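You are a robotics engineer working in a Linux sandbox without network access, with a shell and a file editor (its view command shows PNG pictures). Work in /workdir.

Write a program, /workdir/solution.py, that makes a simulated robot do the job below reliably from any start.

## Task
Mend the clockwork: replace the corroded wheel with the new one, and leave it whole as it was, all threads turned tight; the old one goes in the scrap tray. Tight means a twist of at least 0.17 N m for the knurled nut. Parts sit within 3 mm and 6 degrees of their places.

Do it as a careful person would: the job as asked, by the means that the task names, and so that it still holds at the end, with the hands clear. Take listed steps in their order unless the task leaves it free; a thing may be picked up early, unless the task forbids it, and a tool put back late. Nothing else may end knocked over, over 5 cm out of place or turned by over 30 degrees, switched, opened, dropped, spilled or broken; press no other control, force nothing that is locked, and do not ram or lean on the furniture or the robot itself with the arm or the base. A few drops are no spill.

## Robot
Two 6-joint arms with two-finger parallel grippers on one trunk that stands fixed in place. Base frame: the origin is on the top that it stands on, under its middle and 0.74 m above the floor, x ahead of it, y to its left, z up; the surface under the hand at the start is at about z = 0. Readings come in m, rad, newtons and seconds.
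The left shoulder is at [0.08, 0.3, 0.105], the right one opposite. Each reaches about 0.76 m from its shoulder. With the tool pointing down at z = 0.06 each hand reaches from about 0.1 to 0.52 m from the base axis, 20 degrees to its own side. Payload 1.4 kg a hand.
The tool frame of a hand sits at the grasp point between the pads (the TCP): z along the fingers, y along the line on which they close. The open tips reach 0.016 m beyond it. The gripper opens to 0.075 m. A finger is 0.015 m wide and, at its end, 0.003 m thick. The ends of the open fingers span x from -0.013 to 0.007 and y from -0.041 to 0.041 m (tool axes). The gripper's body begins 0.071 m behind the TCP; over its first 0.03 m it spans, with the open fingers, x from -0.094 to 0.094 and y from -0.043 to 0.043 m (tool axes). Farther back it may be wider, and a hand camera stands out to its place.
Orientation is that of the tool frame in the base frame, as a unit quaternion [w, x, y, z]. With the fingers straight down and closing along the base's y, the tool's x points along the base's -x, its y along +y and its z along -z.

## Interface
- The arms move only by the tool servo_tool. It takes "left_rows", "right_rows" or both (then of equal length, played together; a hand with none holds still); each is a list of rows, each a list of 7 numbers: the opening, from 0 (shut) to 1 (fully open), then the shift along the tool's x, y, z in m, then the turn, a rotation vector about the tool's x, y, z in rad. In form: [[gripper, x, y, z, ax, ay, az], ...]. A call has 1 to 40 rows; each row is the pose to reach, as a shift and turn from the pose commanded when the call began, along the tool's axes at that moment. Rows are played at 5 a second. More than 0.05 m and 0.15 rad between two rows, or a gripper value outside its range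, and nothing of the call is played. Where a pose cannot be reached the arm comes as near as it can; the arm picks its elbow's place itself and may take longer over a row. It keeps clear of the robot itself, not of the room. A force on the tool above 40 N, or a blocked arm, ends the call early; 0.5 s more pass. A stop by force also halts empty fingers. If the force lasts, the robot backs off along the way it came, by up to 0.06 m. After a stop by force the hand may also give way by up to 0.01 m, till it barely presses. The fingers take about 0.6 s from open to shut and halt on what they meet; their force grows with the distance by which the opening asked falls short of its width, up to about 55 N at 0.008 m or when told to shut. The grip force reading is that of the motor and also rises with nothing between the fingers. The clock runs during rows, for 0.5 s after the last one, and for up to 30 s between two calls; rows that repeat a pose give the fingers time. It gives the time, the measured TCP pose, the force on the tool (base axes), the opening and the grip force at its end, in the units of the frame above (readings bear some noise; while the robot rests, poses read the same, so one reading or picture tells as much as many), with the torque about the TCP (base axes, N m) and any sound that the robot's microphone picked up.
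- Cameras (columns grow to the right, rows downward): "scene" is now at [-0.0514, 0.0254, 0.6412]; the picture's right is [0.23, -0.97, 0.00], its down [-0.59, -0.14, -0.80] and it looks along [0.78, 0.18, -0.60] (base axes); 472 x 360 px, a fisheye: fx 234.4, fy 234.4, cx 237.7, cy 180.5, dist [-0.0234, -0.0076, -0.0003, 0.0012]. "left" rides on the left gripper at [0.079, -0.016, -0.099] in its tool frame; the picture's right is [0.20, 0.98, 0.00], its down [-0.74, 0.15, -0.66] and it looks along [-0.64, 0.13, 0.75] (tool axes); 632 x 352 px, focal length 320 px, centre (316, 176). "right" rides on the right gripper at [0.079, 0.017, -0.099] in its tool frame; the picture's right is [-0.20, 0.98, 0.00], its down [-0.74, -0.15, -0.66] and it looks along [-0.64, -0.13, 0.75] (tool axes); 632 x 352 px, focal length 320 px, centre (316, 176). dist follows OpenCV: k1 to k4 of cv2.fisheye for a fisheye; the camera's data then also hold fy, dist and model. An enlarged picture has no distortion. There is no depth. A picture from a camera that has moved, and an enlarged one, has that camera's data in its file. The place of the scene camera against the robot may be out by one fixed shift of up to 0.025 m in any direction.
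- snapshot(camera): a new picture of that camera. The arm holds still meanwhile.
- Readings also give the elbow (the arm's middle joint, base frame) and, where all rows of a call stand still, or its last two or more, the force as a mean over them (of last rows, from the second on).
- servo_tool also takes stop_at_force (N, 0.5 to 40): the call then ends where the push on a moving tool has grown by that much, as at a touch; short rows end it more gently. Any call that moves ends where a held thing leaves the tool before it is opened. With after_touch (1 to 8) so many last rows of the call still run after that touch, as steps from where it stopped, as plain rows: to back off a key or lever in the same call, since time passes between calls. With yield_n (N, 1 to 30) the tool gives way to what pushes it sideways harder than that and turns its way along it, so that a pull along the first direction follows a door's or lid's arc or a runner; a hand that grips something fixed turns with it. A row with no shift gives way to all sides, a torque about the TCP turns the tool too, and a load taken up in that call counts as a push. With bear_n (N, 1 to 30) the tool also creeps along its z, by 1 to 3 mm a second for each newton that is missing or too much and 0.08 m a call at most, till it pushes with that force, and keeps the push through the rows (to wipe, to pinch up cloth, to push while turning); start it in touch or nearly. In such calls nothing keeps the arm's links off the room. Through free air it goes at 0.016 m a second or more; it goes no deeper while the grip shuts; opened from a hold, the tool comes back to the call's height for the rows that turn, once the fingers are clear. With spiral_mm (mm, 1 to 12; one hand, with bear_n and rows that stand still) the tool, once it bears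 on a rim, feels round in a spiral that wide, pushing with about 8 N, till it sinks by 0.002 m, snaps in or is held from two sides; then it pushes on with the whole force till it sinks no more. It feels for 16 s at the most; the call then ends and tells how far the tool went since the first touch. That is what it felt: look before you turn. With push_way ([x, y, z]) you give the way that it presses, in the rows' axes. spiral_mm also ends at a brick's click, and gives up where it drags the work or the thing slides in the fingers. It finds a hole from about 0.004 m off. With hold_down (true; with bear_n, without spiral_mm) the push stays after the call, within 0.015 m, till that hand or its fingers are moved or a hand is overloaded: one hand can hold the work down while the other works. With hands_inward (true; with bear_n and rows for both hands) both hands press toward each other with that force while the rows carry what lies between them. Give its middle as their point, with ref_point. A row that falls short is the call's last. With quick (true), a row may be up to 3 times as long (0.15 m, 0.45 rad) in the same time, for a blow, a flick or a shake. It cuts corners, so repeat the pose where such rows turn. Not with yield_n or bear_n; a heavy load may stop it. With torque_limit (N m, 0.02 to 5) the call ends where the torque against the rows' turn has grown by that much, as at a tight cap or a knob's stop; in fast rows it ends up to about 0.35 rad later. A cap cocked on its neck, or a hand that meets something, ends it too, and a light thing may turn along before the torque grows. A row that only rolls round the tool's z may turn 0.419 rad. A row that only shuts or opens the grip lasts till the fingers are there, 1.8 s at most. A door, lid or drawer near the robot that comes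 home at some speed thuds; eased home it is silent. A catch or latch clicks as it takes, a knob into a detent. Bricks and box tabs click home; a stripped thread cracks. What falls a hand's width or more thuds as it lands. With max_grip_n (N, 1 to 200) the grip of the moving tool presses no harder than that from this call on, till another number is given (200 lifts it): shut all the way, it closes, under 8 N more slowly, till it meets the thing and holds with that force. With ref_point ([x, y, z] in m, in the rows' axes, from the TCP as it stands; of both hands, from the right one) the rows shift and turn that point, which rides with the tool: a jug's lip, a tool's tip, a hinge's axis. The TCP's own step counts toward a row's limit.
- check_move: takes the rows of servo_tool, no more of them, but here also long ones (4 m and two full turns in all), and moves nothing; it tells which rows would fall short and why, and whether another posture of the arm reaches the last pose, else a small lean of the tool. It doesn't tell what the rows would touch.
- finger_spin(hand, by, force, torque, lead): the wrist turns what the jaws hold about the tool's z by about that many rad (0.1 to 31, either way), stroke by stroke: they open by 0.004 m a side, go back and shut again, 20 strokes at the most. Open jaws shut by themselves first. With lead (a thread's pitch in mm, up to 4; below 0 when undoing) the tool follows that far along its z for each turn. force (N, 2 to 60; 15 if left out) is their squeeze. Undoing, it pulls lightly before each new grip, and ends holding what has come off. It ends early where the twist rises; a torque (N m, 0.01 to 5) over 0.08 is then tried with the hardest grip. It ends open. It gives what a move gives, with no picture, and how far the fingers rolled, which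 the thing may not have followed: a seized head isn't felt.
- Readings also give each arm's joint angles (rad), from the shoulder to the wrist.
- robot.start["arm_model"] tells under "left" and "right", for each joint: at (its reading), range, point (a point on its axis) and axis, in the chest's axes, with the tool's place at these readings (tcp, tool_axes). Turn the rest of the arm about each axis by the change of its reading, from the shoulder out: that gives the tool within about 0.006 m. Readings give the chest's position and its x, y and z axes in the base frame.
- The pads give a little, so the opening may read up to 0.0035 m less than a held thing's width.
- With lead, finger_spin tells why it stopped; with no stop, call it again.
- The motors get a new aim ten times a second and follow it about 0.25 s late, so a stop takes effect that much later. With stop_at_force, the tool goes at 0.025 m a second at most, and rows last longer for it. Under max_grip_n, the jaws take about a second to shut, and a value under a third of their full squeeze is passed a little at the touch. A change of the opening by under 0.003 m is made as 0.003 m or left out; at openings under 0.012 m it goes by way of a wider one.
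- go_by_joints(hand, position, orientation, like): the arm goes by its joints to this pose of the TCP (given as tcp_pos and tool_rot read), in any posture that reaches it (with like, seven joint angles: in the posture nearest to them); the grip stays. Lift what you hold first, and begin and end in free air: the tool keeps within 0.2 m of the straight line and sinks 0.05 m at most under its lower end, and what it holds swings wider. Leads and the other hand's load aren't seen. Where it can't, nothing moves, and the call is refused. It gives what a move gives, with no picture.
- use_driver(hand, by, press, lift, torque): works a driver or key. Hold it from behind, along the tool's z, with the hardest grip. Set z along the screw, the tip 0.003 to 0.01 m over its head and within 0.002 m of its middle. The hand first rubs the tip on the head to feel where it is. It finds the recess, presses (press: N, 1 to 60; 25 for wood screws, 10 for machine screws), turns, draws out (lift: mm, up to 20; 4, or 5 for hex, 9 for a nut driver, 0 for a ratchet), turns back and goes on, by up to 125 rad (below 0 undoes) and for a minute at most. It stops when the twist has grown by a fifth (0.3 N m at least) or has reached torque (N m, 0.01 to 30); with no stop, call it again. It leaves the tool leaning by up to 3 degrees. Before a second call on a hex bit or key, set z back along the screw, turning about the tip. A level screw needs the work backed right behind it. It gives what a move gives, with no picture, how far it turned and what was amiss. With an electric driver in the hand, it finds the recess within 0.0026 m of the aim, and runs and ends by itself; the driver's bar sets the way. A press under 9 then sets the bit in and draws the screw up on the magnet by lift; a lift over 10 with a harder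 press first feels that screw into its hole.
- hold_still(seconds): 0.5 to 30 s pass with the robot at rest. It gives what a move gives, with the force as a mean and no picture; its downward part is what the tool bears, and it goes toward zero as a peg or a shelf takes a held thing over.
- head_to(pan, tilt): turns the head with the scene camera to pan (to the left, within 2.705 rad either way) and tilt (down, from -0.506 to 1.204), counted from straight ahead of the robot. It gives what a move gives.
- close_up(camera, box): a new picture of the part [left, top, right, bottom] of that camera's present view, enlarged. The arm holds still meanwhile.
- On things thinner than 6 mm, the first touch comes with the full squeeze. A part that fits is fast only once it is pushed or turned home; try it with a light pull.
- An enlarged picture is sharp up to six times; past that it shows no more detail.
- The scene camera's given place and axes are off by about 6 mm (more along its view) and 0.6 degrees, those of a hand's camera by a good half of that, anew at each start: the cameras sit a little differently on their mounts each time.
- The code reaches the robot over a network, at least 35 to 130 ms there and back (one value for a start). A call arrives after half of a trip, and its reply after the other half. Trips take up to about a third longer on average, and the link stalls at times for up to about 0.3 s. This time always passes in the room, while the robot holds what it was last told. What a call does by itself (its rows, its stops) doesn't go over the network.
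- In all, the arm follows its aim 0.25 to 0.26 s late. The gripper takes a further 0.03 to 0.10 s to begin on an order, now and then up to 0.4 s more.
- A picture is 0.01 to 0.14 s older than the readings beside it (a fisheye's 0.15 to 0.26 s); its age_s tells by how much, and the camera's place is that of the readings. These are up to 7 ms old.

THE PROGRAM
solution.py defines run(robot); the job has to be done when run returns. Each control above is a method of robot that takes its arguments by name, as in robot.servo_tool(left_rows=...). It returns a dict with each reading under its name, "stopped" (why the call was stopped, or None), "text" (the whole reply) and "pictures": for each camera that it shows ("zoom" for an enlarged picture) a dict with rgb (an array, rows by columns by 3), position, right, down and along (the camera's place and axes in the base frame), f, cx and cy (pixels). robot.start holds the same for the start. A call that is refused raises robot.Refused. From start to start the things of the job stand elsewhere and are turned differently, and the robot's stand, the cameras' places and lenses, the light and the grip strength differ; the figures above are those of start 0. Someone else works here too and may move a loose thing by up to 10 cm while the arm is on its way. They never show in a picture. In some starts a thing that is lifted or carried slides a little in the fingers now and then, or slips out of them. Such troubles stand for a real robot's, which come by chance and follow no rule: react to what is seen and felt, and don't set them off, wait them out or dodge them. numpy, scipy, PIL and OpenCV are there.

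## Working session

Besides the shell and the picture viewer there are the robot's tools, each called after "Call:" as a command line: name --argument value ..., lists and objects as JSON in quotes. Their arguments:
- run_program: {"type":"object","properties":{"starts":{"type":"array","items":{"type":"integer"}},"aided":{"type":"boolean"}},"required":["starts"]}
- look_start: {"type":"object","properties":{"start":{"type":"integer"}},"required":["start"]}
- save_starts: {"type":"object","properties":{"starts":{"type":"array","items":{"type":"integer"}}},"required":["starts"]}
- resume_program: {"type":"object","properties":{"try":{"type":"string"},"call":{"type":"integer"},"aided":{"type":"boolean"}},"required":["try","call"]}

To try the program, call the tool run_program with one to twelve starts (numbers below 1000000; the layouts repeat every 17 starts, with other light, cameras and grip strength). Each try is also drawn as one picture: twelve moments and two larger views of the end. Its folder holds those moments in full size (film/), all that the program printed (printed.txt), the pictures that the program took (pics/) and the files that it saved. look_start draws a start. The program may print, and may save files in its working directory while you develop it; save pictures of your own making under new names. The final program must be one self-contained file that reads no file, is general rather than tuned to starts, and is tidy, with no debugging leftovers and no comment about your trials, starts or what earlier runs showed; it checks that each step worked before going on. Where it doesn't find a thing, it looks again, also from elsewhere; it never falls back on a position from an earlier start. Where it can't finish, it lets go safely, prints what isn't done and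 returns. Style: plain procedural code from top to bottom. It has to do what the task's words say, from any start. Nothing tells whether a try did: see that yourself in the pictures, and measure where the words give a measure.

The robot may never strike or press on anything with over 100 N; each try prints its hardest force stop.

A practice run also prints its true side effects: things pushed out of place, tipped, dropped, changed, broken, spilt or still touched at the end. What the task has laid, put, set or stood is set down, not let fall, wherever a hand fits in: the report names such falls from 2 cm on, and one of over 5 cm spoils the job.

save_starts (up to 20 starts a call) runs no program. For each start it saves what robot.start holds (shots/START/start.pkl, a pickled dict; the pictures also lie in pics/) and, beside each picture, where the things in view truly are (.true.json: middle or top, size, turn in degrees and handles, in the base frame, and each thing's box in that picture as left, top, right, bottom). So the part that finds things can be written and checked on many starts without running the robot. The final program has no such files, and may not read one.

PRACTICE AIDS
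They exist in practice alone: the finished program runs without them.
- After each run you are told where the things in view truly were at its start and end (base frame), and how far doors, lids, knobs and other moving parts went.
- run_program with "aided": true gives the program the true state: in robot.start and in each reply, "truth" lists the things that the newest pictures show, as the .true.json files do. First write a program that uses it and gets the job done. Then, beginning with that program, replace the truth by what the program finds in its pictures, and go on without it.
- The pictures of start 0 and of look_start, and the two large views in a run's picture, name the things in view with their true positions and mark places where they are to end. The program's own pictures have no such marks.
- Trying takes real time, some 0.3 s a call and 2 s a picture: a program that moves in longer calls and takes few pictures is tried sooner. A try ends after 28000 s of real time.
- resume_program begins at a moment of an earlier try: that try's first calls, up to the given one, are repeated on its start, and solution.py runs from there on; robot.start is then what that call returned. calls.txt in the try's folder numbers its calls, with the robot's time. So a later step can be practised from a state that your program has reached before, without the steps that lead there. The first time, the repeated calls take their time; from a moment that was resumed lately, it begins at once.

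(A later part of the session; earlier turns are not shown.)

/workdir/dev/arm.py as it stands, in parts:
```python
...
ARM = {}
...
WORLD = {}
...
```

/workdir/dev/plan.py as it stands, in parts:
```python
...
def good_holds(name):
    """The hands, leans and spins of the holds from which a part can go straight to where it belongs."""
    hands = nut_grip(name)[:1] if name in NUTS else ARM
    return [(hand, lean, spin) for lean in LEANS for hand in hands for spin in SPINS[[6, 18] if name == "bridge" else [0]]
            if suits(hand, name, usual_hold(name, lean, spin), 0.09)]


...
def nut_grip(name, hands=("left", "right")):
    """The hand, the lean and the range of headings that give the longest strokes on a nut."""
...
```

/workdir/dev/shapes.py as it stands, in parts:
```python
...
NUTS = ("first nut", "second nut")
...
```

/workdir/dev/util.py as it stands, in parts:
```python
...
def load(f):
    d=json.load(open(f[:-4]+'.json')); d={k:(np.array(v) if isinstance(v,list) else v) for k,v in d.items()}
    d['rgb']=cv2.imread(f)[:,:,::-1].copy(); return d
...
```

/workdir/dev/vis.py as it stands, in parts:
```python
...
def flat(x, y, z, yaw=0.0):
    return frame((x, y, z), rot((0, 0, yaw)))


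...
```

Call:
run_program --starts '[169,170,171,172,173,174,175,176,177,178,184,189]'

```text
start 169: the program ran to its end; ended at 659 s after 555 calls; force stops 0; side effects: none; picture: runs/041_start169/film.png
truly, at the start (base frame, m): movement stand middle [0.21, 0.01, 0.048], turned -84.0 degrees; spring barrel middle [0.218, 0.051, 0.043], turned -84.0 degrees; third wheel middle [0.219, -0.012, 0.059], turned -84.0 degrees; escape wheel middle [0.207, -0.044, 0.066], turned -84.0 degrees; new wheel middle [0.222, -0.31, 0.025], turned -105.0 degrees; dial bridge middle [0.21, 0.01, 0.09], turned -84.0 degrees; knurled nut middle [0.201, 0.098, 0.091], turned -84.0 degrees; knurled nut middle [0.219, -0.077, 0.091], turned -84.0 degrees; corroded wheel middle [0.197, 0.018, 0.052], turned -84.0 degrees; movement scrap top [0.445, 0.28, 0.004], turned -90.0 degrees; scrap tray middle [0.445, 0.28, 0.011], turned -90.0 degrees; dinner candle middle [0.45, 0.45, 0.038], turned -90.0 degrees; peg board middle [0.254, -0.302, 0.012], turned -60.0 degrees; short candle cup middle [0.34, 0.465, 0.018], turned -90.0 degrees; dinner candle middle [0.45, 0.51, 0.038], turned -90.0 degrees; lens board middle [0.35, -0.51, 0.037], turned 0.0 degrees
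truly, at the end (base frame, m): movement stand middle [0.21, 0.01, 0.048], turned -84.0 degrees; spring barrel middle [0.218, 0.051, 0.043], turned -84.0 degrees; third wheel middle [0.219, -0.013, 0.059], turned -120.0 degrees; escape wheel middle [0.206, -0.044, 0.066], turned -53.0 degrees; new wheel middle [0.197, 0.018, 0.052], turned 6.0 degrees; dial bridge middle [0.21, 0.01, 0.09], turned -84.0 degrees; knurled nut middle [0.201, 0.098, 0.091], turned -109.0 degrees; knurled nut middle [0.219, -0.077, 0.091], turned 125.0 degrees; corroded wheel middle [0.447, 0.284, 0.017], turned -16.0 degrees; movement scrap top [0.445, 0.28, 0.004], turned -90.0 degrees; eye hood middle [0.249, -0.51, 0.031], turned 0.0 degrees; drip pan middle [0.24, 0.461, 0.005], turned -90.0 degrees; drip pan middle [0.24, 0.543, 0.005], turned -90.0 degrees; dividing fin middle [0.24, -0.65, 0.03], turned -90.0 degrees; short candle cup middle [0.34, 0.465, 0.018], turned -90.0 degrees; short candle cup middle [0.34, 0.54, 0.018], turned -90.0 degrees
escape wheel: the arm was stopped
Done.

start 170: the program ran to its end; ended at 621 s after 580 calls; force stops 0; side effects: none; picture: runs/041_start170/film.png
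truly, at the start (base frame, m): movement stand middle [0.226, 0.327, 0.048], turned -100.0 degrees; third wheel middle [0.227, 0.302, 0.059], turned -100.0 degrees; escape wheel middle [0.207, 0.276, 0.066], turned -100.0 degrees; new wheel middle [0.214, 0.09, 0.013], turned -42.0 degrees; dial bridge middle [0.226, 0.327, 0.09], turned -100.0 degrees; knurled nut middle [0.21, 0.24, 0.091], turned -100.0 degrees; corroded wheel middle [0.215, 0.338, 0.052], turned -100.0 degrees; movement scrap top [0.395, 0.48, 0.004], turned -90.0 degrees; card carrier middle [0.39, -0.31, 0.029], turned 0.0 degrees; lens board middle [0.3, -0.31, 0.037], turned 0.0 degrees; scrap tray middle [0.395, 0.48, 0.011], turned -90.0 degrees; eye hood middle [0.199, -0.31, 0.031], turned 0.0 degrees; leaflet middle [0.553, 0.096, 0.133], turned -96.0 degrees; slide rail middle [0.43, -0.595, 0.011], turned -90.0 degrees; peg board middle [0.23, 0.01, 0.012], turned -112.0 degrees; leaflet middle [0.604, -0.585, 0.133], turned -90.0 degrees
truly, at the end (base frame, m): movement stand middle [0.226, 0.326, 0.048], turned -100.0 degrees; spring barrel middle [0.245, 0.364, 0.043], turned -100.0 degrees; third wheel middle [0.227, 0.302, 0.059], turned -86.0 degrees; escape wheel middle [0.208, 0.276, 0.066], turned -111.0 degrees; new wheel middle [0.215, 0.337, 0.052], turned 77.0 degrees; dial bridge middle [0.226, 0.326, 0.09], turned -100.0 degrees; knurled nut middle [0.241, 0.413, 0.091], turned -66.0 degrees; knurled nut middle [0.21, 0.24, 0.091], turned 108.0 degrees; corroded wheel middle [0.396, 0.486, 0.017], turned -120.0 degrees; movement scrap top [0.395, 0.48, 0.004], turned -90.0 degrees; dividing fin middle [0.19, -0.45, 0.03], turned -90.0 degrees; eye hood middle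 [0.199, -0.31, 0.031], turned 0.0 degrees; lens board middle [0.3, -0.31, 0.037], turned 0.0 degrees; scrap tray middle [0.395, 0.48, 0.011], turned -90.0 degrees; card carrier middle [0.39, -0.31, 0.029], turned 0.0 degrees; dinner candle middle [0.4, 0.65, 0.038], turned -90.0 degrees
escape wheel: the arm was stopped
Done.

start 171: the program ran to its end; ended at 799 s after 620 calls; force stops 0; side effects: none; picture: runs/041_start171/film.png
truly, at the start (base frame, m): movement stand middle [0.367, 0.141, 0.048], turned -86.0 degrees; spring barrel middle [0.377, 0.181, 0.043], turned -86.0 degrees; third wheel middle [0.375, 0.118, 0.059], turned -86.0 degrees; escape wheel middle [0.361, 0.087, 0.066], turned -86.0 degrees; new wheel middle [0.198, -0.023, 0.013], turned 52.0 degrees; dial bridge middle [0.367, 0.141, 0.09], turned -86.0 degrees; knurled nut middle [0.362, 0.229, 0.091], turned -86.0 degrees; knurled nut middle [0.373, 0.053, 0.091], turned -86.0 degrees; corroded wheel middle [0.355, 0.149, 0.052], turned -86.0 degrees; movement scrap top [0.445, 0.38, 0.004], turned -90.0 degrees; scrap tray middle [0.445, 0.38, 0.011], turned -90.0 degrees; lens board middle [0.35, -0.41, 0.037], turned 0.0 degrees; card carrier middle [0.44, -0.41, 0.029], turned 0.0 degrees; peg board middle [0.33, -0.175, 0.012], turned -90.0 degrees; eye hood middle [0.249, -0.41, 0.031], turned 0.0 degrees; dinner candle middle [0.45, 0.55, 0.038], turned -90.0 degrees
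truly, at the end (base frame, m): movement stand middle [0.367, 0.141, 0.048], turned -86.0 degrees; spring barrel middle [0.377, 0.181, 0.043], turned -86.0 degrees; third wheel middle [0.375, 0.118, 0.059], turned -76.0 degrees; escape wheel middle [0.361, 0.087, 0.066], turned 71.0 degrees; new wheel middle [0.355, 0.149, 0.052], turned 93.0 degrees; dial bridge middle [0.367, 0.141, 0.09], turned -87.0 degrees; knurled nut middle [0.362, 0.229, 0.091], turned 115.0 degrees; knurled nut middle [0.373, 0.053, 0.091], turned 126.0 degrees; corroded wheel middle [0.448, 0.388, 0.017], turned -50.0 degrees; movement scrap top [0.445, 0.38, 0.004], turned -90.0 degrees; dividing fin middle [0.24, -0.55, 0.03], turned -90.0 degrees; eye hood middle [0.249, -0.41, 0.031], turned 0.0 degrees; short candle cup middle [0.34, 0.565, 0.018], turned -90.0 degrees; lens board middle [0.35, -0.41, 0.037], turned 0.0 degrees; dinner candle middle [0.45, 0.55, 0.038], turned -90.0 degrees; card carrier middle [0.44, -0.41, 0.029], turned 0.0 degrees
third wheel: the arm was stopped
Done.

start 172: the program ran to its end; ended at 838 s after 846 calls; force stops 0; side effects: none; picture: runs/041_start172/film.png
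truly, at the start (base frame, m): movement stand middle [0.387, 0.112, 0.048], turned -46.0 degrees; spring barrel middle [0.368, 0.149, 0.043], turned -46.0 degrees; escape wheel middle [0.417, 0.067, 0.066], turned -46.0 degrees; new wheel middle [0.081, -0.16, 0.013], turned -22.0 degrees; dial bridge middle [0.387, 0.112, 0.09], turned -46.0 degrees; knurled nut middle [0.326, 0.176, 0.091], turned -46.0 degrees; knurled nut middle [0.447, 0.048, 0.091], turned -46.0 degrees; corroded wheel middle [0.372, 0.11, 0.052], turned -46.0 degrees; movement scrap top [0.445, 0.43, 0.004], turned -90.0 degrees; lens board middle [0.35, -0.36, 0.037], turned 0.0 degrees; card carrier middle [0.44, -0.36, 0.029], turned 0.0 degrees; scrap tray middle [0.445, 0.43, 0.011], turned -90.0 degrees; eye hood middle [0.249, -0.36, 0.031], turned 0.0 degrees; leaflet middle [0.658, 0.199, 0.133], turned -93.0 degrees; peg board middle [0.209, -0.105, 0.012], turned -78.0 degrees; short candle cup middle [0.34, 0.615, 0.018], turned -90.0 degrees
truly, at the end (base frame, m): movement stand middle [0.387, 0.112, 0.048], turned -47.0 degrees; spring barrel middle [0.368, 0.149, 0.043], turned -47.0 degrees; third wheel middle [0.407, 0.099, 0.059], turned -7.0 degrees; escape wheel middle [0.417, 0.068, 0.066], turned 146.0 degrees; new wheel middle [0.372, 0.11, 0.052], turned 67.0 degrees; dial bridge middle [0.386, 0.112, 0.09], turned -47.0 degrees; knurled nut middle [0.326, 0.176, 0.091], turned 172.0 degrees; knurled nut middle [0.447, 0.048, 0.091], turned -156.0 degrees; corroded wheel middle [0.448, 0.435, 0.017], turned 5.0 degrees; movement scrap top [0.445, 0.43, 0.004], turned -90.0 degrees; dividing fin middle [0.24, -0.5, 0.03], turned -90.0 degrees; eye hood middle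 [0.249, -0.36, 0.031], turned 0.0 degrees; lens board middle [0.35, -0.36, 0.037], turned 0.0 degrees; scrap tray middle [0.445, 0.43, 0.011], turned -90.0 degrees; dinner candle middle [0.45, 0.6, 0.038], turned -90.0 degrees; card carrier middle [0.44, -0.36, 0.029], turned 0.0 degrees
escape wheel: the arm was stopped
new wheel: the arm fell short
second nut: it does not go on
Done.

start 173: the program ran to its end; ended at 712 s after 573 calls; force stops 0; side effects: none; picture: runs/041_start173/film.png
truly, at the start (base frame, m): movement stand middle [0.265, -0.02, 0.048], turned -122.0 degrees; spring barrel middle [0.297, 0.007, 0.043], turned -122.0 degrees; third wheel middle [0.258, -0.043, 0.059], turned -122.0 degrees; escape wheel middle [0.229, -0.06, 0.066], turned -122.0 degrees; new wheel middle [0.346, -0.207, 0.013], turned 60.0 degrees; dial bridge middle [0.265, -0.02, 0.09], turned -122.0 degrees; knurled nut middle [0.312, 0.054, 0.091], turned -122.0 degrees; knurled nut middle [0.218, -0.094, 0.091], turned -122.0 degrees; corroded wheel middle [0.26, -0.006, 0.052], turned -122.0 degrees; movement scrap top [0.395, 0.23, 0.004], turned -90.0 degrees; scrap tray middle [0.395, 0.23, 0.011], turned -90.0 degrees; dinner candle middle [0.4, 0.4, 0.038], turned -90.0 degrees; peg board middle [0.28, -0.325, 0.012], turned -90.0 degrees; dinner candle middle [0.4, 0.46, 0.038], turned -90.0 degrees; candle holder block middle [0.4, 0.46, 0.011], turned -90.0 degrees; dinner candle middle [0.4, 0.52, 0.038], turned -90.0 degrees
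truly, at the end (base frame, m): movement stand middle [0.265, -0.02, 0.048], turned -123.0 degrees; spring barrel middle [0.297, 0.007, 0.043], turned -123.0 degrees; third wheel middle [0.258, -0.043, 0.059], turned -128.0 degrees; escape wheel middle [0.229, -0.06, 0.066], turned -148.0 degrees; new wheel middle [0.26, -0.006, 0.052], turned 115.0 degrees; dial bridge middle [0.265, -0.021, 0.09], turned -123.0 degrees; knurled nut middle [0.313, 0.054, 0.091], turned 122.0 degrees; knurled nut middle [0.218, -0.094, 0.091], turned 76.0 degrees; corroded wheel middle [0.398, 0.233, 0.017], turned -72.0 degrees; movement scrap top [0.395, 0.23, 0.004], turned -90.0 degrees; drip pan middle [0.19, 0.493, 0.005], turned -90.0 degrees; eye hood middle [0.199, -0.56, 0.031], turned 0.0 degrees; drip pan middle [0.19, 0.411, 0.005], turned -90.0 degrees; short candle cup middle [0.29, 0.49, 0.018], turned -90.0 degrees; lens board middle [0.3, -0.56, 0.037], turned 0.0 degrees; tall candle cup middle [0.29, 0.565, 0.023], turned -90.0 degrees
escape wheel: it is not where it was
Done.

start 174: the program ran to its end; ended at 646 s after 551 calls; force stops 0; side effects: none; picture: runs/041_start174/film.png
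truly, at the start (base frame, m): movement stand middle [0.328, 0.098, 0.048], turned -90.0 degrees; spring barrel middle [0.34, 0.138, 0.043], turned -90.0 degrees; third wheel middle [0.334, 0.075, 0.059], turned -90.0 degrees; escape wheel middle [0.319, 0.045, 0.066], turned -90.0 degrees; new wheel middle [0.11, -0.069, 0.013], turned -179.0 degrees; dial bridge middle [0.328, 0.098, 0.09], turned -90.0 degrees; knurled nut middle [0.328, 0.186, 0.091], turned -90.0 degrees; knurled nut middle [0.328, 0.01, 0.091], turned -90.0 degrees; corroded wheel middle [0.316, 0.107, 0.052], turned -90.0 degrees; movement scrap top [0.395, 0.43, 0.004], turned -90.0 degrees; card carrier middle [0.39, -0.36, 0.029], turned 0.0 degrees; lens board middle [0.3, -0.36, 0.037], turned 0.0 degrees; scrap tray middle [0.395, 0.43, 0.011], turned -90.0 degrees; eye hood middle [0.199, -0.36, 0.031], turned 0.0 degrees; peg board middle [0.28, -0.125, 0.012], turned -90.0 degrees; leaflet middle [0.591, 0.09, 0.133], turned -93.0 degrees
truly, at the end (base frame, m): movement stand middle [0.328, 0.098, 0.048], turned -90.0 degrees; spring barrel middle [0.341, 0.138, 0.043], turned -90.0 degrees; third wheel middle [0.334, 0.075, 0.059], turned -50.0 degrees; escape wheel middle [0.319, 0.045, 0.066], turned 29.0 degrees; new wheel middle [0.317, 0.108, 0.052], turned -145.0 degrees; dial bridge middle [0.329, 0.099, 0.09], turned -90.0 degrees; knurled nut middle [0.329, 0.186, 0.091], turned 128.0 degrees; knurled nut middle [0.328, 0.01, 0.091], turned 88.0 degrees; corroded wheel middle [0.395, 0.438, 0.017], turned -23.0 degrees; movement scrap top [0.395, 0.43, 0.004], turned -90.0 degrees; dividing fin middle [0.19, -0.5, 0.03], turned -90.0 degrees; eye hood middle [0.199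, -0.36, 0.031], turned 0.0 degrees; lens board middle [0.3, -0.36, 0.037], turned 0.0 degrees; card carrier middle [0.39, -0.36, 0.029], turned 0.0 degrees; scrap tray middle [0.395, 0.43, 0.011], turned -90.0 degrees; dinner candle middle [0.4, 0.6, 0.038], turned -90.0 degrees
third wheel: it is not where it was
Done.

start 175: the program ran to its end; ended at 612 s after 516 calls; force stops 0; side effects: none; picture: runs/041_start175/film.png
truly, at the start (base frame, m): movement stand middle [0.275, 0.239, 0.048], turned -112.0 degrees; third wheel middle [0.272, 0.214, 0.059], turned -112.0 degrees; escape wheel middle [0.247, 0.193, 0.066], turned -112.0 degrees; new wheel middle [0.168, 0.002, 0.013], turned -52.0 degrees; dial bridge middle [0.275, 0.239, 0.09], turned -112.0 degrees; knurled nut middle [0.308, 0.32, 0.091], turned -112.0 degrees; knurled nut middle [0.242, 0.157, 0.091], turned -112.0 degrees; corroded wheel middle [0.267, 0.251, 0.052], turned -112.0 degrees; movement scrap top [0.445, 0.53, 0.004], turned -90.0 degrees; lens board middle [0.35, -0.26, 0.037], turned 0.0 degrees; card carrier middle [0.44, -0.26, 0.029], turned 0.0 degrees; eye hood middle [0.249, -0.26, 0.031], turned 0.0 degrees; dividing fin middle [0.24, -0.4, 0.03], turned -90.0 degrees; scrap tray middle [0.445, 0.53, 0.011], turned -90.0 degrees; leaflet middle [0.643, 0.158, 0.133], turned -88.0 degrees; slide rail middle [0.48, -0.545, 0.011], turned -90.0 degrees
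truly, at the end (base frame, m): movement stand middle [0.275, 0.239, 0.048], turned -112.0 degrees; spring barrel middle [0.302, 0.271, 0.043], turned -112.0 degrees; third wheel middle [0.273, 0.215, 0.059], turned -114.0 degrees; escape wheel middle [0.247, 0.193, 0.066], turned -38.0 degrees; new wheel middle [0.268, 0.252, 0.052], turned -1.0 degrees; dial bridge middle [0.276, 0.239, 0.09], turned -112.0 degrees; knurled nut middle [0.309, 0.32, 0.091], turned 104.0 degrees; knurled nut middle [0.242, 0.157, 0.091], turned 86.0 degrees; corroded wheel middle [0.445, 0.536, 0.017], turned 8.0 degrees; movement scrap top [0.445, 0.53, 0.004], turned -90.0 degrees; dividing fin middle [0.24, -0.4, 0.03], turned -90.0 degrees; eye hood middle [0.249, -0.26, 0.031], turned 0.0 degrees; lens board middle [0.35, -0.26, 0.037], turned 0.0 degrees; scrap tray middle [0.445, 0.53, 0.011], turned -90.0 degrees; slide rail middle [0.48, -0.545, 0.011], turned -90.0 degrees; card carrier middle [0.44, -0.26, 0.029], turned 0.0 degrees
Done.

start 176: the program ran to its end; ended at 682 s after 530 calls; force stops 0; side effects: none; picture: runs/041_start176/film.png
truly, at the start (base frame, m): movement stand middle [0.3, -0.017, 0.048], turned -82.0 degrees; spring barrel middle [0.307, 0.025, 0.043], turned -82.0 degrees; third wheel middle [0.31, -0.039, 0.059], turned -82.0 degrees; escape wheel middle [0.298, -0.071, 0.066], turned -82.0 degrees; new wheel middle [0.176, -0.239, 0.014], turned 113.0 degrees; dial bridge middle [0.3, -0.017, 0.09], turned -82.0 degrees; knurled nut middle [0.288, 0.071, 0.091], turned -82.0 degrees; knurled nut middle [0.312, -0.104, 0.091], turned -82.0 degrees; corroded wheel middle [0.287, -0.009, 0.052], turned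 -82.0 degrees; movement scrap top [0.445, 0.28, 0.004], turned -90.0 degrees; scrap tray middle [0.445, 0.28, 0.011], turned -90.0 degrees; peg board middle [0.291, -0.27, 0.012], turned -116.0 degrees; dinner candle middle [0.45, 0.45, 0.038], turned -90.0 degrees; short candle cup middle [0.34, 0.465, 0.018], turned -90.0 degrees; dinner candle middle [0.45, 0.51, 0.038], turned -90.0 degrees; lens board middle [0.35, -0.51, 0.037], turned 0.0 degrees
truly, at the end (base frame, m): movement stand middle [0.3, -0.017, 0.048], turned -82.0 degrees; spring barrel middle [0.307, 0.025, 0.043], turned -82.0 degrees; third wheel middle [0.31, -0.039, 0.059], turned -46.0 degrees; escape wheel middle [0.299, -0.071, 0.066], turned -71.0 degrees; new wheel middle [0.287, -0.009, 0.052], turned 169.0 degrees; dial bridge middle [0.3, -0.016, 0.09], turned -82.0 degrees; knurled nut middle [0.288, 0.071, 0.091], turned 127.0 degrees; knurled nut middle [0.312, -0.104, 0.091], turned 171.0 degrees; corroded wheel middle [0.447, 0.285, 0.017], turned -32.0 degrees; movement scrap top [0.445, 0.28, 0.004], turned -90.0 degrees; eye hood middle [0.249, -0.51, 0.031], turned 0.0 degrees; drip pan middle [0.24, 0.461, 0.005], turned -90.0 degrees; dividing fin middle [0.24, -0.65, 0.03], turned -90.0 degrees; short candle cup middle [0.34, 0.465, 0.018], turned -90.0 degrees; lens board middle [0.35, -0.51, 0.037], turned 0.0 degrees; short candle cup middle [0.34, 0.54, 0.018], turned -90.0 degrees
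Done.

start 177: the program ran to its end; ended at 620 s after 516 calls; force stops 0; side effects: none; picture: runs/041_start177/film.png
truly, at the start (base frame, m): movement stand middle [0.23, 0.073, 0.048], turned -108.0 degrees; spring barrel middle [0.253, 0.108, 0.043], turned -108.0 degrees; third wheel middle [0.229, 0.049, 0.059], turned -108.0 degrees; escape wheel middle [0.205, 0.025, 0.066], turned -108.0 degrees; new wheel middle [0.283, -0.309, 0.025], turned -169.0 degrees; dial bridge middle [0.23, 0.073, 0.09], turned -108.0 degrees; knurled nut middle [0.256, 0.157, 0.091], turned -108.0 degrees; knurled nut middle [0.203, -0.011, 0.091], turned -108.0 degrees; corroded wheel middle [0.221, 0.085, 0.052], turned -108.0 degrees; movement scrap top [0.445, 0.28, 0.004], turned -90.0 degrees; scrap tray middle [0.445, 0.28, 0.011], turned -90.0 degrees; peg board middle [0.277, -0.276, 0.012], turned -120.0 degrees; dinner candle middle [0.45, 0.45, 0.038], turned -90.0 degrees; short candle cup middle [0.34, 0.465, 0.018], turned -90.0 degrees; dinner candle middle [0.45, 0.51, 0.038], turned -90.0 degrees; lens board middle [0.35, -0.51, 0.037], turned 0.0 degrees
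truly, at the end (base frame, m): movement stand middle [0.23, 0.073, 0.048], turned -108.0 degrees; spring barrel middle [0.254, 0.107, 0.043], turned -108.0 degrees; third wheel middle [0.229, 0.049, 0.059], turned -86.0 degrees; escape wheel middle [0.205, 0.025, 0.066], turned -114.0 degrees; new wheel middle [0.221, 0.085, 0.052], turned -166.0 degrees; dial bridge middle [0.23, 0.074, 0.09], turned -108.0 degrees; knurled nut middle [0.257, 0.157, 0.091], turned 89.0 degrees; knurled nut middle [0.203, -0.011, 0.091], turned 118.0 degrees; corroded wheel middle [0.449, 0.282, 0.017], turned -61.0 degrees; movement scrap top [0.445, 0.28, 0.004], turned -90.0 degrees; eye hood middle [0.249, -0.51, 0.031], turned 0.0 degrees; drip pan middle [0.24, 0.461, 0.005], turned -90.0 degrees; dividing fin middle [0.24, -0.65, 0.03], turned -90.0 degrees; short candle cup middle [0.34, 0.465, 0.018], turned -90.0 degrees; short candle cup middle [0.34, 0.54, 0.018], turned -90.0 degrees; lens board middle [0.35, -0.51, 0.037], turned 0.0 degrees
Done.

start 178: the program ran to its end; ended at 677 s after 561 calls; force stops 0; side effects: none; picture: runs/041_start178/film.png
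truly, at the start (base frame, m): movement stand middle [0.251, -0.053, 0.048], turned -8.0 degrees; spring barrel middle [0.212, -0.036, 0.043], turned -8.0 degrees; new wheel middle [0.302, -0.279, 0.013], turned 131.0 degrees; dial bridge middle [0.251, -0.053, 0.09], turned -8.0 degrees; knurled nut middle [0.163, -0.041, 0.091], turned -8.0 degrees; knurled nut middle [0.338, -0.065, 0.091], turned -8.0 degrees; corroded wheel middle [0.24, -0.064, 0.052], turned -8.0 degrees; movement scrap top [0.445, 0.18, 0.004], turned -90.0 degrees; dinner candle middle [0.45, 0.35, 0.038], turned -90.0 degrees; short candle cup middle [0.34, 0.365, 0.018], turned -90.0 degrees; dinner candle middle [0.45, 0.41, 0.038], turned -90.0 degrees; candle holder block middle [0.45, 0.41, 0.011], turned -90.0 degrees; scrap tray middle [0.445, 0.18, 0.011], turned -90.0 degrees; peg board middle [0.33, -0.375, 0.012], turned -90.0 degrees; short candle cup middle [0.34, 0.44, 0.018], turned -90.0 degrees; dinner candle middle [0.45, 0.47, 0.038], turned -90.0 degrees
truly, at the end (base frame, m): movement stand middle [0.251, -0.053, 0.048], turned -8.0 degrees; spring barrel middle [0.213, -0.035, 0.043], turned -8.0 degrees; third wheel middle [0.275, -0.05, 0.059], turned -11.0 degrees; escape wheel middle [0.303, -0.069, 0.066], turned 120.0 degrees; new wheel middle [0.241, -0.064, 0.052], turned 173.0 degrees; dial bridge middle [0.251, -0.054, 0.09], turned -8.0 degrees; knurled nut middle [0.163, -0.041, 0.091], turned -129.0 degrees; knurled nut middle [0.338, -0.064, 0.091], turned 85.0 degrees; corroded wheel middle [0.45, 0.18, 0.017], turned 73.0 degrees; movement scrap top [0.445, 0.18, 0.004], turned -90.0 degrees; drip pan middle [0.24, 0.525, 0.005], turned -90.0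 degrees; drip pan middle [0.24, 0.443, 0.005], turned -90.0 degrees; eye hood middle [0.249, -0.61, 0.031], turned 0.0 degrees; drip pan middle [0.24, 0.361, 0.005], turned -90.0 degrees; tall candle cup middle [0.34, 0.515, 0.023], turned -90.0 degrees; short candle cup middle [0.34, 0.44, 0.018], turned -90.0 degrees
second nut: it binds before it is home
Done.

start 184: the program ran to its end; ended at 638 s after 559 calls; force stops 0; side effects: none; picture: runs/041_start184/film.png
truly, at the start (base frame, m): movement stand middle [0.358, 0.195, 0.048], turned -62.0 degrees; spring barrel middle [0.35, 0.236, 0.043], turned -62.0 degrees; third wheel middle [0.374, 0.177, 0.059], turned -62.0 degrees; escape wheel middle [0.374, 0.144, 0.066], turned -62.0 degrees; new wheel middle [0.153, 0.037, 0.013], turned -31.0 degrees; dial bridge middle [0.358, 0.195, 0.09], turned -62.0 degrees; knurled nut middle [0.317, 0.273, 0.091], turned -62.0 degrees; knurled nut middle [0.399, 0.117, 0.091], turned -62.0 degrees; corroded wheel middle [0.343, 0.197, 0.052], turned -62.0 degrees; movement scrap top [0.395, 0.43, 0.004], turned -90.0 degrees; card carrier middle [0.39, -0.36, 0.029], turned 0.0 degrees; lens board middle [0.3, -0.36, 0.037], turned 0.0 degrees; scrap tray middle [0.395, 0.43, 0.011], turned -90.0 degrees; eye hood middle [0.199, -0.36, 0.031], turned 0.0 degrees; peg board middle [0.28, -0.125, 0.012], turned -90.0 degrees; leaflet middle [0.596, 0.112, 0.133], turned -90.0 degrees
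truly, at the end (base frame, m): movement stand middle [0.358, 0.195, 0.048], turned -62.0 degrees; spring barrel middle [0.35, 0.236, 0.043], turned -62.0 degrees; third wheel middle [0.375, 0.177, 0.059], turned -52.0 degrees; escape wheel middle [0.375, 0.144, 0.066], turned -65.0 degrees; new wheel middle [0.343, 0.198, 0.052], turned 25.0 degrees; dial bridge middle [0.359, 0.195, 0.09], turned -62.0 degrees; knurled nut middle [0.317, 0.273, 0.091], turned 151.0 degrees; knurled nut middle [0.399, 0.118, 0.091], turned 150.0 degrees; corroded wheel middle [0.396, 0.439, 0.017], turned -22.0 degrees; movement scrap top [0.395, 0.43, 0.004], turned -90.0 degrees; dividing fin middle [0.19, -0.5, 0.03], turned -90.0 degrees; eye hood middle [0.199, -0.36, 0.031], turned 0.0 degrees; lens board middle [0.3, -0.36, 0.037], turned 0.0 degrees; scrap tray middle [0.395, 0.43, 0.011], turned -90.0 degrees; card carrier middle [0.39, -0.36, 0.029], turned 0.0 degrees; dinner candle middle [0.4, 0.6, 0.038], turned -90.0 degrees
Done.

start 189: the program ran to its end; ended at 690 s after 605 calls; force stops 0; side effects: none; picture: runs/041_start189/film.png
truly, at the start (base frame, m): movement stand middle [0.387, 0.112, 0.048], turned -46.0 degrees; spring barrel middle [0.368, 0.149, 0.043], turned -46.0 degrees; third wheel middle [0.407, 0.099, 0.059], turned -46.0 degrees; escape wheel middle [0.417, 0.067, 0.066], turned -46.0 degrees; new wheel middle [0.081, -0.16, 0.013], turned -22.0 degrees; dial bridge middle [0.387, 0.112, 0.09], turned -46.0 degrees; knurled nut middle [0.326, 0.176, 0.091], turned -46.0 degrees; knurled nut middle [0.447, 0.048, 0.091], turned -46.0 degrees; corroded wheel middle [0.372, 0.11, 0.052], turned -46.0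 degrees; movement scrap top [0.445, 0.43, 0.004], turned -90.0 degrees; lens board middle [0.35, -0.36, 0.037], turned 0.0 degrees; card carrier middle [0.44, -0.36, 0.029], turned 0.0 degrees; scrap tray middle [0.445, 0.43, 0.011], turned -90.0 degrees; eye hood middle [0.249, -0.36, 0.031], turned 0.0 degrees; leaflet middle [0.658, 0.199, 0.133], turned -93.0 degrees; peg board middle [0.209, -0.105, 0.012], turned -78.0 degrees
truly, at the end (base frame, m): movement stand middle [0.387, 0.112, 0.048], turned -47.0 degrees; spring barrel middle [0.368, 0.149, 0.043], turned -47.0 degrees; third wheel middle [0.408, 0.1, 0.059], turned -7.0 degrees; escape wheel middle [0.417, 0.068, 0.066], turned -154.0 degrees; new wheel middle [0.372, 0.11, 0.052], turned 44.0 degrees; dial bridge middle [0.387, 0.111, 0.09], turned -47.0 degrees; knurled nut middle [0.326, 0.176, 0.091], turned -76.0 degrees; knurled nut middle [0.447, 0.048, 0.091], turned 179.0 degrees; corroded wheel middle [0.447, 0.436, 0.017], turned 5.0 degrees; movement scrap top [0.445, 0.43, 0.004], turned -90.0 degrees; dividing fin middle [0.24, -0.5, 0.03], turned -90.0 degrees; eye hood middle [0.249, -0.36, 0.031], turned 0.0 degrees; lens board middle [0.35, -0.36, 0.037], turned 0.0 degrees; scrap tray middle [0.445, 0.43, 0.011], turned -90.0 degrees; dinner candle middle [0.45, 0.6, 0.038], turned -90.0 degrees; card carrier middle [0.44, -0.36, 0.029], turned 0.0 degrees
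second nut: the arm was stopped
Done.
```

```bash
cd /workdir/runs; n=$(grep -n "MISHAP" 041_start178/trace.txt | head -1 | cut -d: -f1); sed -n "$((n-48)),$((n+36))p" 041_start178/trace.txt | cut -c1-200
```

```text
[476 551s] v171 stand right s 0.71 n 198 d [ 0.1 -0.2  0. ] [-0. -0.  0.]
[476 551s] thread second nut above 1.7 off 0.2 [ 0.2 -0.1] [ 0. -0. -0.] lag [ 1.4  0.5 -0.2]
[478 553s] v172 second nut  s 0.76 n 184 d [ 0.1 -0.2  0.2] [-0.2 -0.1  0. ]
[479 553s] v173 stand right s 0.70 n 192 d [ 0.  -0.1 -0. ] [ 0. -0. -0.]
[479 553s] thread second nut above -2.9 off 1.1 [ 1.1 -0.1] [ 0.1 -0.1 -0. ] lag [ 0.5  0.6 -0.9]
[481 554s] v174 second nut  s 0.76 n 185 d [-0.   0.1 -0.1] [ 0.7  0.3 11.2]
[482 554s] v175 stand right s 0.65 n 201 d [-0.1  0.  -0.2] [0. 0. 0.]
[482 554s] thread second nut above -4.6 off 1.5 [ 1.5 -0.4] [ 0.  0. -0.] lag [-0.   0.9  1.5]
[486 557s] v176 stand right s 0.58 n 258 d [-0.3  0.4  0. ] [-0. -0.  0.]
[487 557s] v177 second nut  s 0.70 n 262 d [-0.9 -0.4 -0.5] [-0.1  0.1 -0.8]
[487 557s] nut [-0.9 -0.3  6.3]
[488 562s] fast right stand-frame [ 83.1   2.8 108.5] lag [-2.9  0.3 -0.1] tilt [ 3.1 -8.1] q6 1.72 M [ 0.02 -0.11  0.05] w 0.0244
[489 567s] fast right stand-frame [ 82.4   3.5 107.5] lag [-3.4  1.  -0.6] tilt [ 3.2 -7.8] q6 1.72 M [ 0.03 -0.01  0.08] w 0.0244
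[490 572s] fast right stand-frame [ 82.5   3.3 106.8] lag [-3.4  0.8 -0.7] tilt [ 3.  -7.8] q6 1.71 M [-0.02 -0.01  0.08] w 0.0244
[491 578s] fast right stand-frame [ 83.1   3.3 105.8] lag [-2.8  0.8 -1.2] tilt [ 3.  -7.9] q6 1.71 M [ 0.03 -0.01  0.05] w 0.0241
[492 583s] fast right stand-frame [ 83.5   2.8 105.4] lag [-2.5  0.2 -1. ] tilt [ 2.9 -8. ] q6 1.71 M [ 0.07 -0.11  0.05] w 0.0244
[493 588s] fast right stand-frame [ 83.2   2.9 104.6] lag [-2.8  0.4 -1.2] tilt [ 3.1 -7.8] q6 1.72 M [ 0.03 -0.06  0.04] w 0.0241
[494 594s] fast right stand-frame [ 83.3   2.9 104.1] lag [-2.6  0.4 -1.2] tilt [ 3.2 -7.8] q6 1.71 M [-0.09  0.06  0.1 ] w 0.0244
[496 596s] v178 stand right s 0.61 n 243 d [-0.2  1.  -0.7] [0.4 0.1 0.3]
[497 596s] v179 second nut  s 0.68 n 262 d [-0.9 -1.   0.8] [-0.5 -0.   0.4]
[497 596s] nut [-1.  -0.9  3.1]
[498 601s] fast right stand-frame [ 84.    1.6 104.2] lag [-2.2 -1.  -1.3] tilt [ 3.2 -8. ] q6 1.71 M [-0.09  0.09  0.06] w 0.0241
[499 606s] fast right stand-frame [ 83.1   2.2 103.5] lag [-3.  -0.3 -1.4] tilt [ 3.2 -8.3] q6 1.71 M [ 0.09 -0.04  0.07] w 0.0244
[500 611s] fast right stand-frame [ 83.9   2.  103.2] lag [-2.2 -0.6 -1.1] tilt [ 3.2 -8. ] q6 1.71 M [-0.09  0.07 -0.06] w 0.0241
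[501 616s] fast right stand-frame [ 85.2  -0.3 103.1] lag [-1.3 -3.  -0.7] tilt [ 3.5 -8.6] q6 1.70 M [ 0.02 -0.05  0.12] w 0.0241
[502 620s] grip height 0.4
[503 621s] STOPPED servo_tool stopped in row 2 (right hand): the torque grew by the amount asked; the commanded pose is now the measured one
[503 621s] servo_tool stopped in row 2 (right hand): the torque grew by the amount asked; the commanded pose is now the measured one
[503 621s] slow to 2.47 of -1.11 right stand-frame [ 89.7  -4.5 105.1] lag [0. 0. 0.] tilt [-7.1  4.2] q6 -1.78 M [ 0.23 -0.22 -0.09] w 0.0238
[504 622s] torque 0.10 lag 0.025
[505 623s] torque 0.20 lag 0.029
[506 624s] torque 0.22 lag 0.028
[507 624s] torque 0.19 lag 0.032
[508 625s] torque 0.24 lag 0.036
[509 626s] torque 0.26 lag 0.041
[510 627s] torque 0.38 lag 0.043
[511 628s] torque 0.49 lag 0.048
[513 630s] again, grip height 2.5
[514 631s] torque 0.23 lag 0.037
[515 632s] torque 0.33 lag 0.043
[516 633s] torque 0.30 lag 0.033
[517 634s] torque 0.13 lag 0.032
[518 635s] torque 0.21 lag 0.039
[519 636s] torque 0.23 lag 0.047
[520 636s] torque 0.38 lag 0.060
[523 639s] v180 stand right s 0.69 n 261 d [ 1.3 -1.1 -0.6] [-0.1 -0.3 -0.2]
[524 639s] v181 second nut  s 0.68 n 264 d [-1.1 -0.9  1.6] [-0.4  0.2  6.2]
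[524 639s] nut [-1.2 -0.8  1.6]
[524 639s] MISHAP second nut it binds before it is home
[527 645s] ===== put_back second nut 1
[529 648s] v182 stand right s 0.72 n 158 d [-0.8 -1.5  0.9] [-0.  -0.1 -0. ]
[531 650s] v183 stand right s 0.67 n 192 d [ 0.5  0.2 -0.1] [ 0.1 -0.1 -0. ]
[533 651s] v184 stand right s 0.69 n 219 d [-0.8  1.1 -0.6] [0.  0.1 0. ]
[535 652s] v185 stand right s 0.68 n 220 d [ 0.3 -0.3  0.1] [-0.  -0.  -0.1]
[536 652s] v186 second nut  s 0.66 n 264 d [-0.9 -0.1  1.1] [-0.4  0.4  6.4]
[536 652s] nut [-0.9  0.   1.1]
[537 655s] grip height 2.2
[538 656s] STOPPED servo_tool stopped in row 2 (right hand): the torque grew by the amount asked; the commanded pose is now the measured one
[538 656s] servo_tool stopped in row 2 (right hand): the torque grew by the amount asked; the commanded pose is now the measured one
[538 656s] slow to 2.55 of -1.21 right stand-frame [ 91.3  -3.8 107. ] lag [0. 0. 0.] tilt [-7.4  4.2] q6 -1.87 M [ 0.11 -0.21 -0.12] w 0.0238
[539 657s] torque 0.21 lag 0.042
[540 658s] torque 0.44 lag 0.065
[541 659s] torque 0.42 lag 0.069
[543 662s] again, grip height 4.2
[544 663s] torque 0.25 lag 0.059
[545 663s] torque 0.41 lag 0.075
[546 664s] torque 0.55 lag 0.082
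[549 667s] v187 stand right s 0.70 n 217 d [ 0.4 -0.6  0.1] [-0.   0.  -0.2]
[550 667s] v188 second nut  s 0.70 n 263 d [-0.9 -0.1  1. ] [-0.4  0.5  1.9]
[550 667s] nut [-0.9  0.   1. ]
[550 667s] ===== inspect whole job 0
[561 674s] v189 head stand  s 0.64 n 860 d [1.7 0.6 1.2] [   0.4    0.1 -179.8]
[561 674s] audit second nut 0.79 54
[561 674s] audit first nut 0.66 54
[561 674s] audit bridge 0.85 161
[561 674s] audit escape wheel 0.41 63
[561 674s] audit third wheel 0.57 18
[561 674s] audit new wheel 0.49 103
```

```bash
cd /workdir/runs; grep -h "STOPPED servo_tool" 041_start*/trace.txt | grep -v torque | cut -c1-200; grep -E -B7 -A3 "MISHAP" 041_start189/trace.txt | cut -c1-220
```

```text
[284 349s] STOPPED servo_tool stopped in row 4 (right hand): the held thing left the tool; the commanded pose is now the measured one
[291 317s] STOPPED servo_tool stopped in row 3 (left hand): the held thing left the tool; the commanded pose is now the measured one
[150 234s] STOPPED servo_tool stopped in row 2 (left hand): the held thing left the tool; the commanded pose is now the measured one
[139 228s] STOPPED servo_tool stopped in row 5 (left hand): the held thing left the tool; the commanded pose is now the measured one
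[567 650s] STOPPED servo_tool stopped in row 15 (left hand): the held thing left the tool; the commanded pose is now the measured one
[562 627s] fast left stand-frame [ 82.9   2.1 108.8] lag [-2.9  0.3  0.5] tilt [ -3.7 -16.2] q6 -1.18 M [-0.08 -0.14  0.  ] w 0.0239
[563 632s] fast left stand-frame [ 82.3   3.2 108.3] lag [-2.5  1.5  0.4] tilt [ -3.7 -16. ] q6 -1.18 M [ 0.01 -0.15  0.08] w 0.0239
[564 636s] fast left stand-frame [ 84.2   0.1 108.4] lag [-3.5 -2.1  0.9] tilt [ -3.6 -16.7] q6 -1.16 M [0.06 0.09 0.17] w 0.0239
[565 641s] fast left stand-frame [ 85.7  -1.  107.5] lag [-3.3 -3.9  0.4] tilt [ -3.7 -17.1] q6 -1.16 M [-0.02 -0.07  0.14] w 0.0238
[566 645s] fast left stand-frame [ 85.7  -1.  107.1] lag [-3.3 -3.9  0.5] tilt [ -3.6 -17.4] q6 -1.16 M [0.07 0.03 0.14] w 0.0238
[567 650s] STOPPED servo_tool stopped in row 15 (left hand): the held thing left the tool; the commanded pose is now the measured one
[567 650s] servo_tool stopped in row 15 (left hand): the held thing left the tool; the commanded pose is now the measured one
[567 650s] MISHAP second nut the arm was stopped
[571 658s] ===== put_back second nut 1
[573 662s] v187 stand left s 0.56 n 209 d [-2.   2.3  0.6] [-0.   0.1  0.6]
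[575 663s] v188 stand left s 0.55 n 283 d [-0.5  0.7  0.9] [ 0.  -0.1  0.1]
```

```bash
cd /workdir/runs; grep -E "thread second|MISHAP|=====|take second" 041_start172/trace.txt | tail -56 | cut -c1-150; for s in 041_start*; do echo -n "$s "; for p in "new wheel" "third" "escape" "bridge" "first" "second"; do echo -n "$(grep -c "thread $p" $s/trace.txt) "; done; echo; done
```

```text
[98 192s] ===== take_off bridge 0
[121 212s] ===== take_off escape wheel 0
[139 228s] MISHAP escape wheel the arm was stopped
[143 235s] ===== search escape wheel 0
[156 243s] ===== take_off third wheel 0
[177 265s] ===== scrap old wheel 0
[202 287s] ===== put_back new wheel 0
[224 296s] MISHAP new wheel the arm fell short
[226 303s] ===== put_back new wheel 1
[317 344s] ===== put_back third wheel 0
[368 380s] ===== put_back escape wheel 0
[447 428s] ===== put_back bridge 0
[487 458s] ===== put_back first nut 0
[569 577s] ===== put_back second nut 0
[571 579s] take second nut left [ 0.0012  0.      0.0202  1.0944 -2.6421 -0.1654] aside -0.54
[593 598s] thread second nut above 6.5 off 1.9 [ 1.8 -0.2] [-0.1 -0.1 -0. ] lag [-0.8  0.6 -4.1]
[597 600s] thread second nut above 6.5 off 0.5 [0.1 0.5] [-0. -0. -0.] lag [-1.  -0.4 -1.6]
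[601 602s] thread second nut above 2.5 off 0.6 [ 0.4 -0.5] [-0. -0. -0.] lag [-1.1 -0.9 -1.3]
[604 603s] thread second nut above 1.8 off 0.6 [ 0.2 -0.6] [-0. -0. -0.] lag [-1.  -0.4  1.8]
[607 605s] thread second nut above 2.0 off 0.7 [ 0.3 -0.6] [-0.  0. -0.] lag [-1.2  0.1  5.8]
[614 609s] thread second nut above 1.9 off 0.6 [ 0.2 -0.5] [-0.  0. -0.] lag [-2.   1.1  6. ]
[617 610s] thread second nut above 2.0 off 0.7 [ 0.4 -0.5] [-0.  0. -0.] lag [-2.1  1.1  8. ]
[623 614s] thread second nut above 2.5 off 0.6 [-0.6  0.1] [-0. -0. -0.] lag [ 0.3 -1.3 -3.3]
[626 616s] thread second nut above 2.3 off 0.8 [-0.8 -0. ] [-0.  0. -0.] lag [ 0.9 -0.7  0.4]
[629 618s] thread second nut above 2.0 off 0.9 [0.  0.9] [ 0.  0. -0.] lag [ 0.1 -2.1  4.1]
[632 619s] thread second nut above 1.8 off 1.0 [-0.9  0.1] [ 0.1  0.3 -0. ] lag [ 1.2 -1.5  7.7]
[638 622s] thread second nut above 1.9 off 0.8 [-0.8 -0. ] [ 0.  0. -0.] lag [ 4.5 -2.5  8.4]
[641 624s] thread second nut above 1.9 off 0.7 [-0.7 -0. ] [ 0.  0. -0.] lag [ 5.3 -2.9 10.6]
[648 628s] thread second nut above 3.4 off 1.2 [-0.3 -1.2] [-0. -0. -0.] lag [ 0.3  1.9 -0.1]
[655 633s] thread second nut above 2.5 off 0.5 [0.3 0.5] [-0. -0. -0.] lag [ 0.7  0.  -0.6]
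[658 634s] thread second nut above 2.4 off 0.3 [0.1 0.3] [-0. -0. -0.] lag [0.7 0.3 3.2]
[661 636s] thread second nut above 2.3 off 0.4 [-0.2  0.3] [-0.  0. -0.] lag [1.1 0.5 6.9]
[667 640s] thread second nut above 2.6 off 0.5 [0.5 0.1] [ 0.  0. -0.] lag [ 2.4 -1.2  7.6]
[672 642s] thread second nut above 2.4 off 0.4 [-0.1  0.4] [ 0.  0. -0.] lag [ 2.8 -1.9  9.7]
[676 645s] thread second nut above 4.5 off 1.3 [-0.5 -1.1] [-0.1 -0.2 -0. ] lag [-0.3  1.2  0.2]
[683 649s] thread second nut above 2.6 off 1.6 [-1.2 -1. ] [-0.  0. -0.] lag [ 3.8  1.7 -0.2]
[688 652s] thread second nut above 2.4 off 0.7 [0.  0.7] [-0.  0. -0.] lag [ 3.1  0.4 -0.3]
[691 654s] thread second nut above 2.5 off 0.9 [0.  0.9] [ 0.  0. -0.] lag [3.2 0.1 3.8]
[694 655s] thread second nut above 2.3 off 1.2 [-0.1  1. ] [ 0.1  0.2 -0. ] lag [ 3.4 -0.5  7.5]
[701 659s] thread second nut above 2.0 off 0.9 [0.9 0.2] [ 0.  0. -0.] lag [ 6.  -1.8  7.9]
[708 664s] thread second nut above 2.1 off 1.1 [1.1 0.2] [ 0.  0. -0.] lag [ 3.7 -2.3 10.6]
[715 669s] thread second nut above 2.0 off 0.6 [0.2 0.6] [-0. -0. -0.] lag [-0.7 -0.4 -0.9]
[718 670s] thread second nut above 2.1 off 0.7 [-0.5 -0.5] [-0. -0. -0.] lag [-0.3  0.2  3.3]
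[721 672s] thread second nut above 2.3 off 0.5 [-0.4 -0.2] [ 0.  0. -0.] lag [-0.5  0.   7.2]
[724 673s] thread second nut above 2.5 off 0.4 [-0.3 -0.3] [ 0.  0. -0.] lag [ 0.1 -0.   7.4]
[726 675s] MISHAP second nut it does not go on
[727 676s] ===== park second nut 0
[736 684s] ===== put_back second nut 1
[738 686s] take second nut left [ 0.0012 -0.      0.0202 -0.7376 -2.7526  0.1115] aside 0.26
[758 701s] thread second nut above 5.2 off 1.6 [0.3 1.3] [-0.4 -0.3 -0. ] lag [ 0.3 -1.1 -5.4]
[761 702s] thread second nut above 6.9 off 0.5 [ 0.5 -0.2] [-0. -0. -0.] lag [-0.1 -0.5 -2.5]
[768 707s] thread second nut above 4.1 off 1.5 [-1.5 -0.2] [-0.  0. -0.] lag [ 1.   0.8 -0.6]
[774 711s] thread second nut above 3.3 off 0.6 [-0.5 -0.4] [-0.  0. -0.] lag [ 0.3  1.  -0.9]
[777 712s] thread second nut above -0.8 off 0.8 [-0.7  0.2] [ 0.  0. -0.] lag [ 0.9  0.7 -0.7]
[780 714s] thread second nut above -5.2 off 1.0 [0.3 0.9] [-0.1 -0.  -0. ] lag [ 0.8 -0.1 -1.1]
[835 828s] ===== inspect whole job 0
041_start169 5 4 5 6 6 4 
041_start170 4 7 6 6 6 5 
041_start171 5 5 7 4 5 5 
041_start172 6 5 12 4 5 36 
041_start173 5 6 5 5 6 4 
041_start174 4 4 4 5 13 4 
041_start175 6 5 5 6 5 5 
041_start176 6 5 5 5 4 4 
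041_start177 5 4 4 5 5 4 
041_start178 4 5 5 6 5 5 
041_start184 5 5 5 7 5 12 
041_start189 5 4 5 5 5 11 
```

```bash
cd /workdir/dev; cat > t_y.py <<'EOF'
from ph import *
a,w=pickle.load(open('/workdir/runs/040_start150/ck_0_search_new.pkl','rb')); ARM.update(a); WORLD.update(w)
for h in ARM: ARM[h]['error'][:]=0
import glob
for s in range(17):
    f=glob.glob(f'/workdir/shots/{s}/pics/*scene*.true.json')
    T=json.load(open(f[0])); T=T if isinstance(T,list) else T.get('things',T)
    if s==0: print(str(T)[:300])
    break
full=dict(WORLD['fitted'])
t=time.time()
for x,y in ((.2,0),(.2,.3),(.16,.1),(.3,0),(.34,0),(.37,0),(.4,0),(.4,.1),(.43,.1),(.43,.2),(.45,.3),(.3,.4),(.35,-.2)):
    out=[]
    for yaw in (0,-45,-90,-135,180):
        WORLD['stand']=flat(x,y,0,np.radians(yaw)); WORLD['fitted']=dict(full); r=''
        for n in NUTS:
            try: h,l,a_,b_=nut_grip(n); r+='%s%.1f '%(h[0],b_-a_)
            except Mishap: r+='XXXX '
        for n in NUTS: WORLD['fitted'].pop(n)
        for n in ('bridge','escape wheel','third wheel','new wheel'):
            WORLD['fitted'].pop(n if n!='new wheel' else 'old wheel'); r+=str(min(len(good_holds(n)),9))
        out.append(r)
    print((x,y),' | '.join(out),flush=True)
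print(time.time()-t)
EOF
python3 t_y.py
```

```text
[{'name': 'movement stand', 'centre': [0.226, 0.327, 0.048], 'size': [0.22, 0.12, 0.096], 'yaw': -100.0, 'tilt': 0, 'foot_top_z': [0.0, 0.096], 'box': [142, 245, 201, 308]}, {'name': 'third wheel', 'centre': [0.227, 0.302, 0.059], 'size': [0.052, 0.052, 0.025], 'yaw': -100.0, 'tilt': 0, 'foot_top_z'
(0.2, 0) l4.0 l4.0 9999 | l4.0 r4.0 9999 | l4.0 r4.0 9999 | l4.0 r4.0 9999 | l4.0 l4.0 9999
(0.2, 0.3) XXXX l4.0 2665 | l3.0 l4.0 5655 | l4.0 l4.0 5665 | l4.0 l3.0 5063 | l4.0 XXXX 2056
(0.16, 0.1) l4.0 l4.0 9999 | l4.0 l4.0 9999 | l4.0 l4.0 9999 | l4.0 l4.0 9999 | l4.0 l4.0 9999
(0.3, 0) l4.0 l2.6 8999 | l4.0 r4.0 9999 | l4.0 r4.0 8999 | l4.0 r4.0 9999 | l2.6 l4.0 8999
(0.34, 0) l4.0 l2.4 8799 | l4.0 r3.2 4999 | l4.0 r4.0 8999 | l3.2 r4.0 4999 | l2.4 l4.0 8999
(0.37, 0) l4.0 l2.0 6689 | l4.0 r2.6 4789 | l4.0 r4.0 6999 | l2.6 r4.0 4999 | l2.0 l4.0 6999
(0.4, 0) l4.0 XXXX 6569 | l4.0 r2.4 3568 | l4.0 r4.0 6879 | l2.4 r4.0 3977 | XXXX l4.0 6987
(0.4, 0.1) l4.0 l2.4 6589 | l4.0 l2.2 8688 | l4.0 l2.6 5988 | l2.8 l4.0 4897 | l2.4 l4.0 6998
(0.43, 0.1) l4.0 XXXX 5358 | l4.0 XXXX 5558 | l4.0 l2.4 4668 | l2.4 l3.8 4886 | XXXX l4.0 5887
(0.43, 0.2) l4.0 l2.4 7466 | l4.0 l2.2 5466 | l4.0 l3.4 4655 | l2.8 l4.0 4566 | l2.4 l4.0 7666
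(0.45, 0.3) l4.0 l2.2 4466 | l4.0 l2.6 4466 | l4.0 l4.0 4665 | l2.6 l4.0 4666 | l2.2 l4.0 4666
(0.3, 0.4) l4.0 l4.0 9666 | l4.0 l4.0 5666 | l4.0 l4.0 5666 | l4.0 l4.0 9666 | l4.0 l4.0 9666
(0.35, -0.2) r4.0 r4.0 8666 | r4.0 r4.0 5666 | r4.0 r4.0 5666 | r4.0 r4.0 7667 | r4.0 r4.0 8866
52.52790975570679
```

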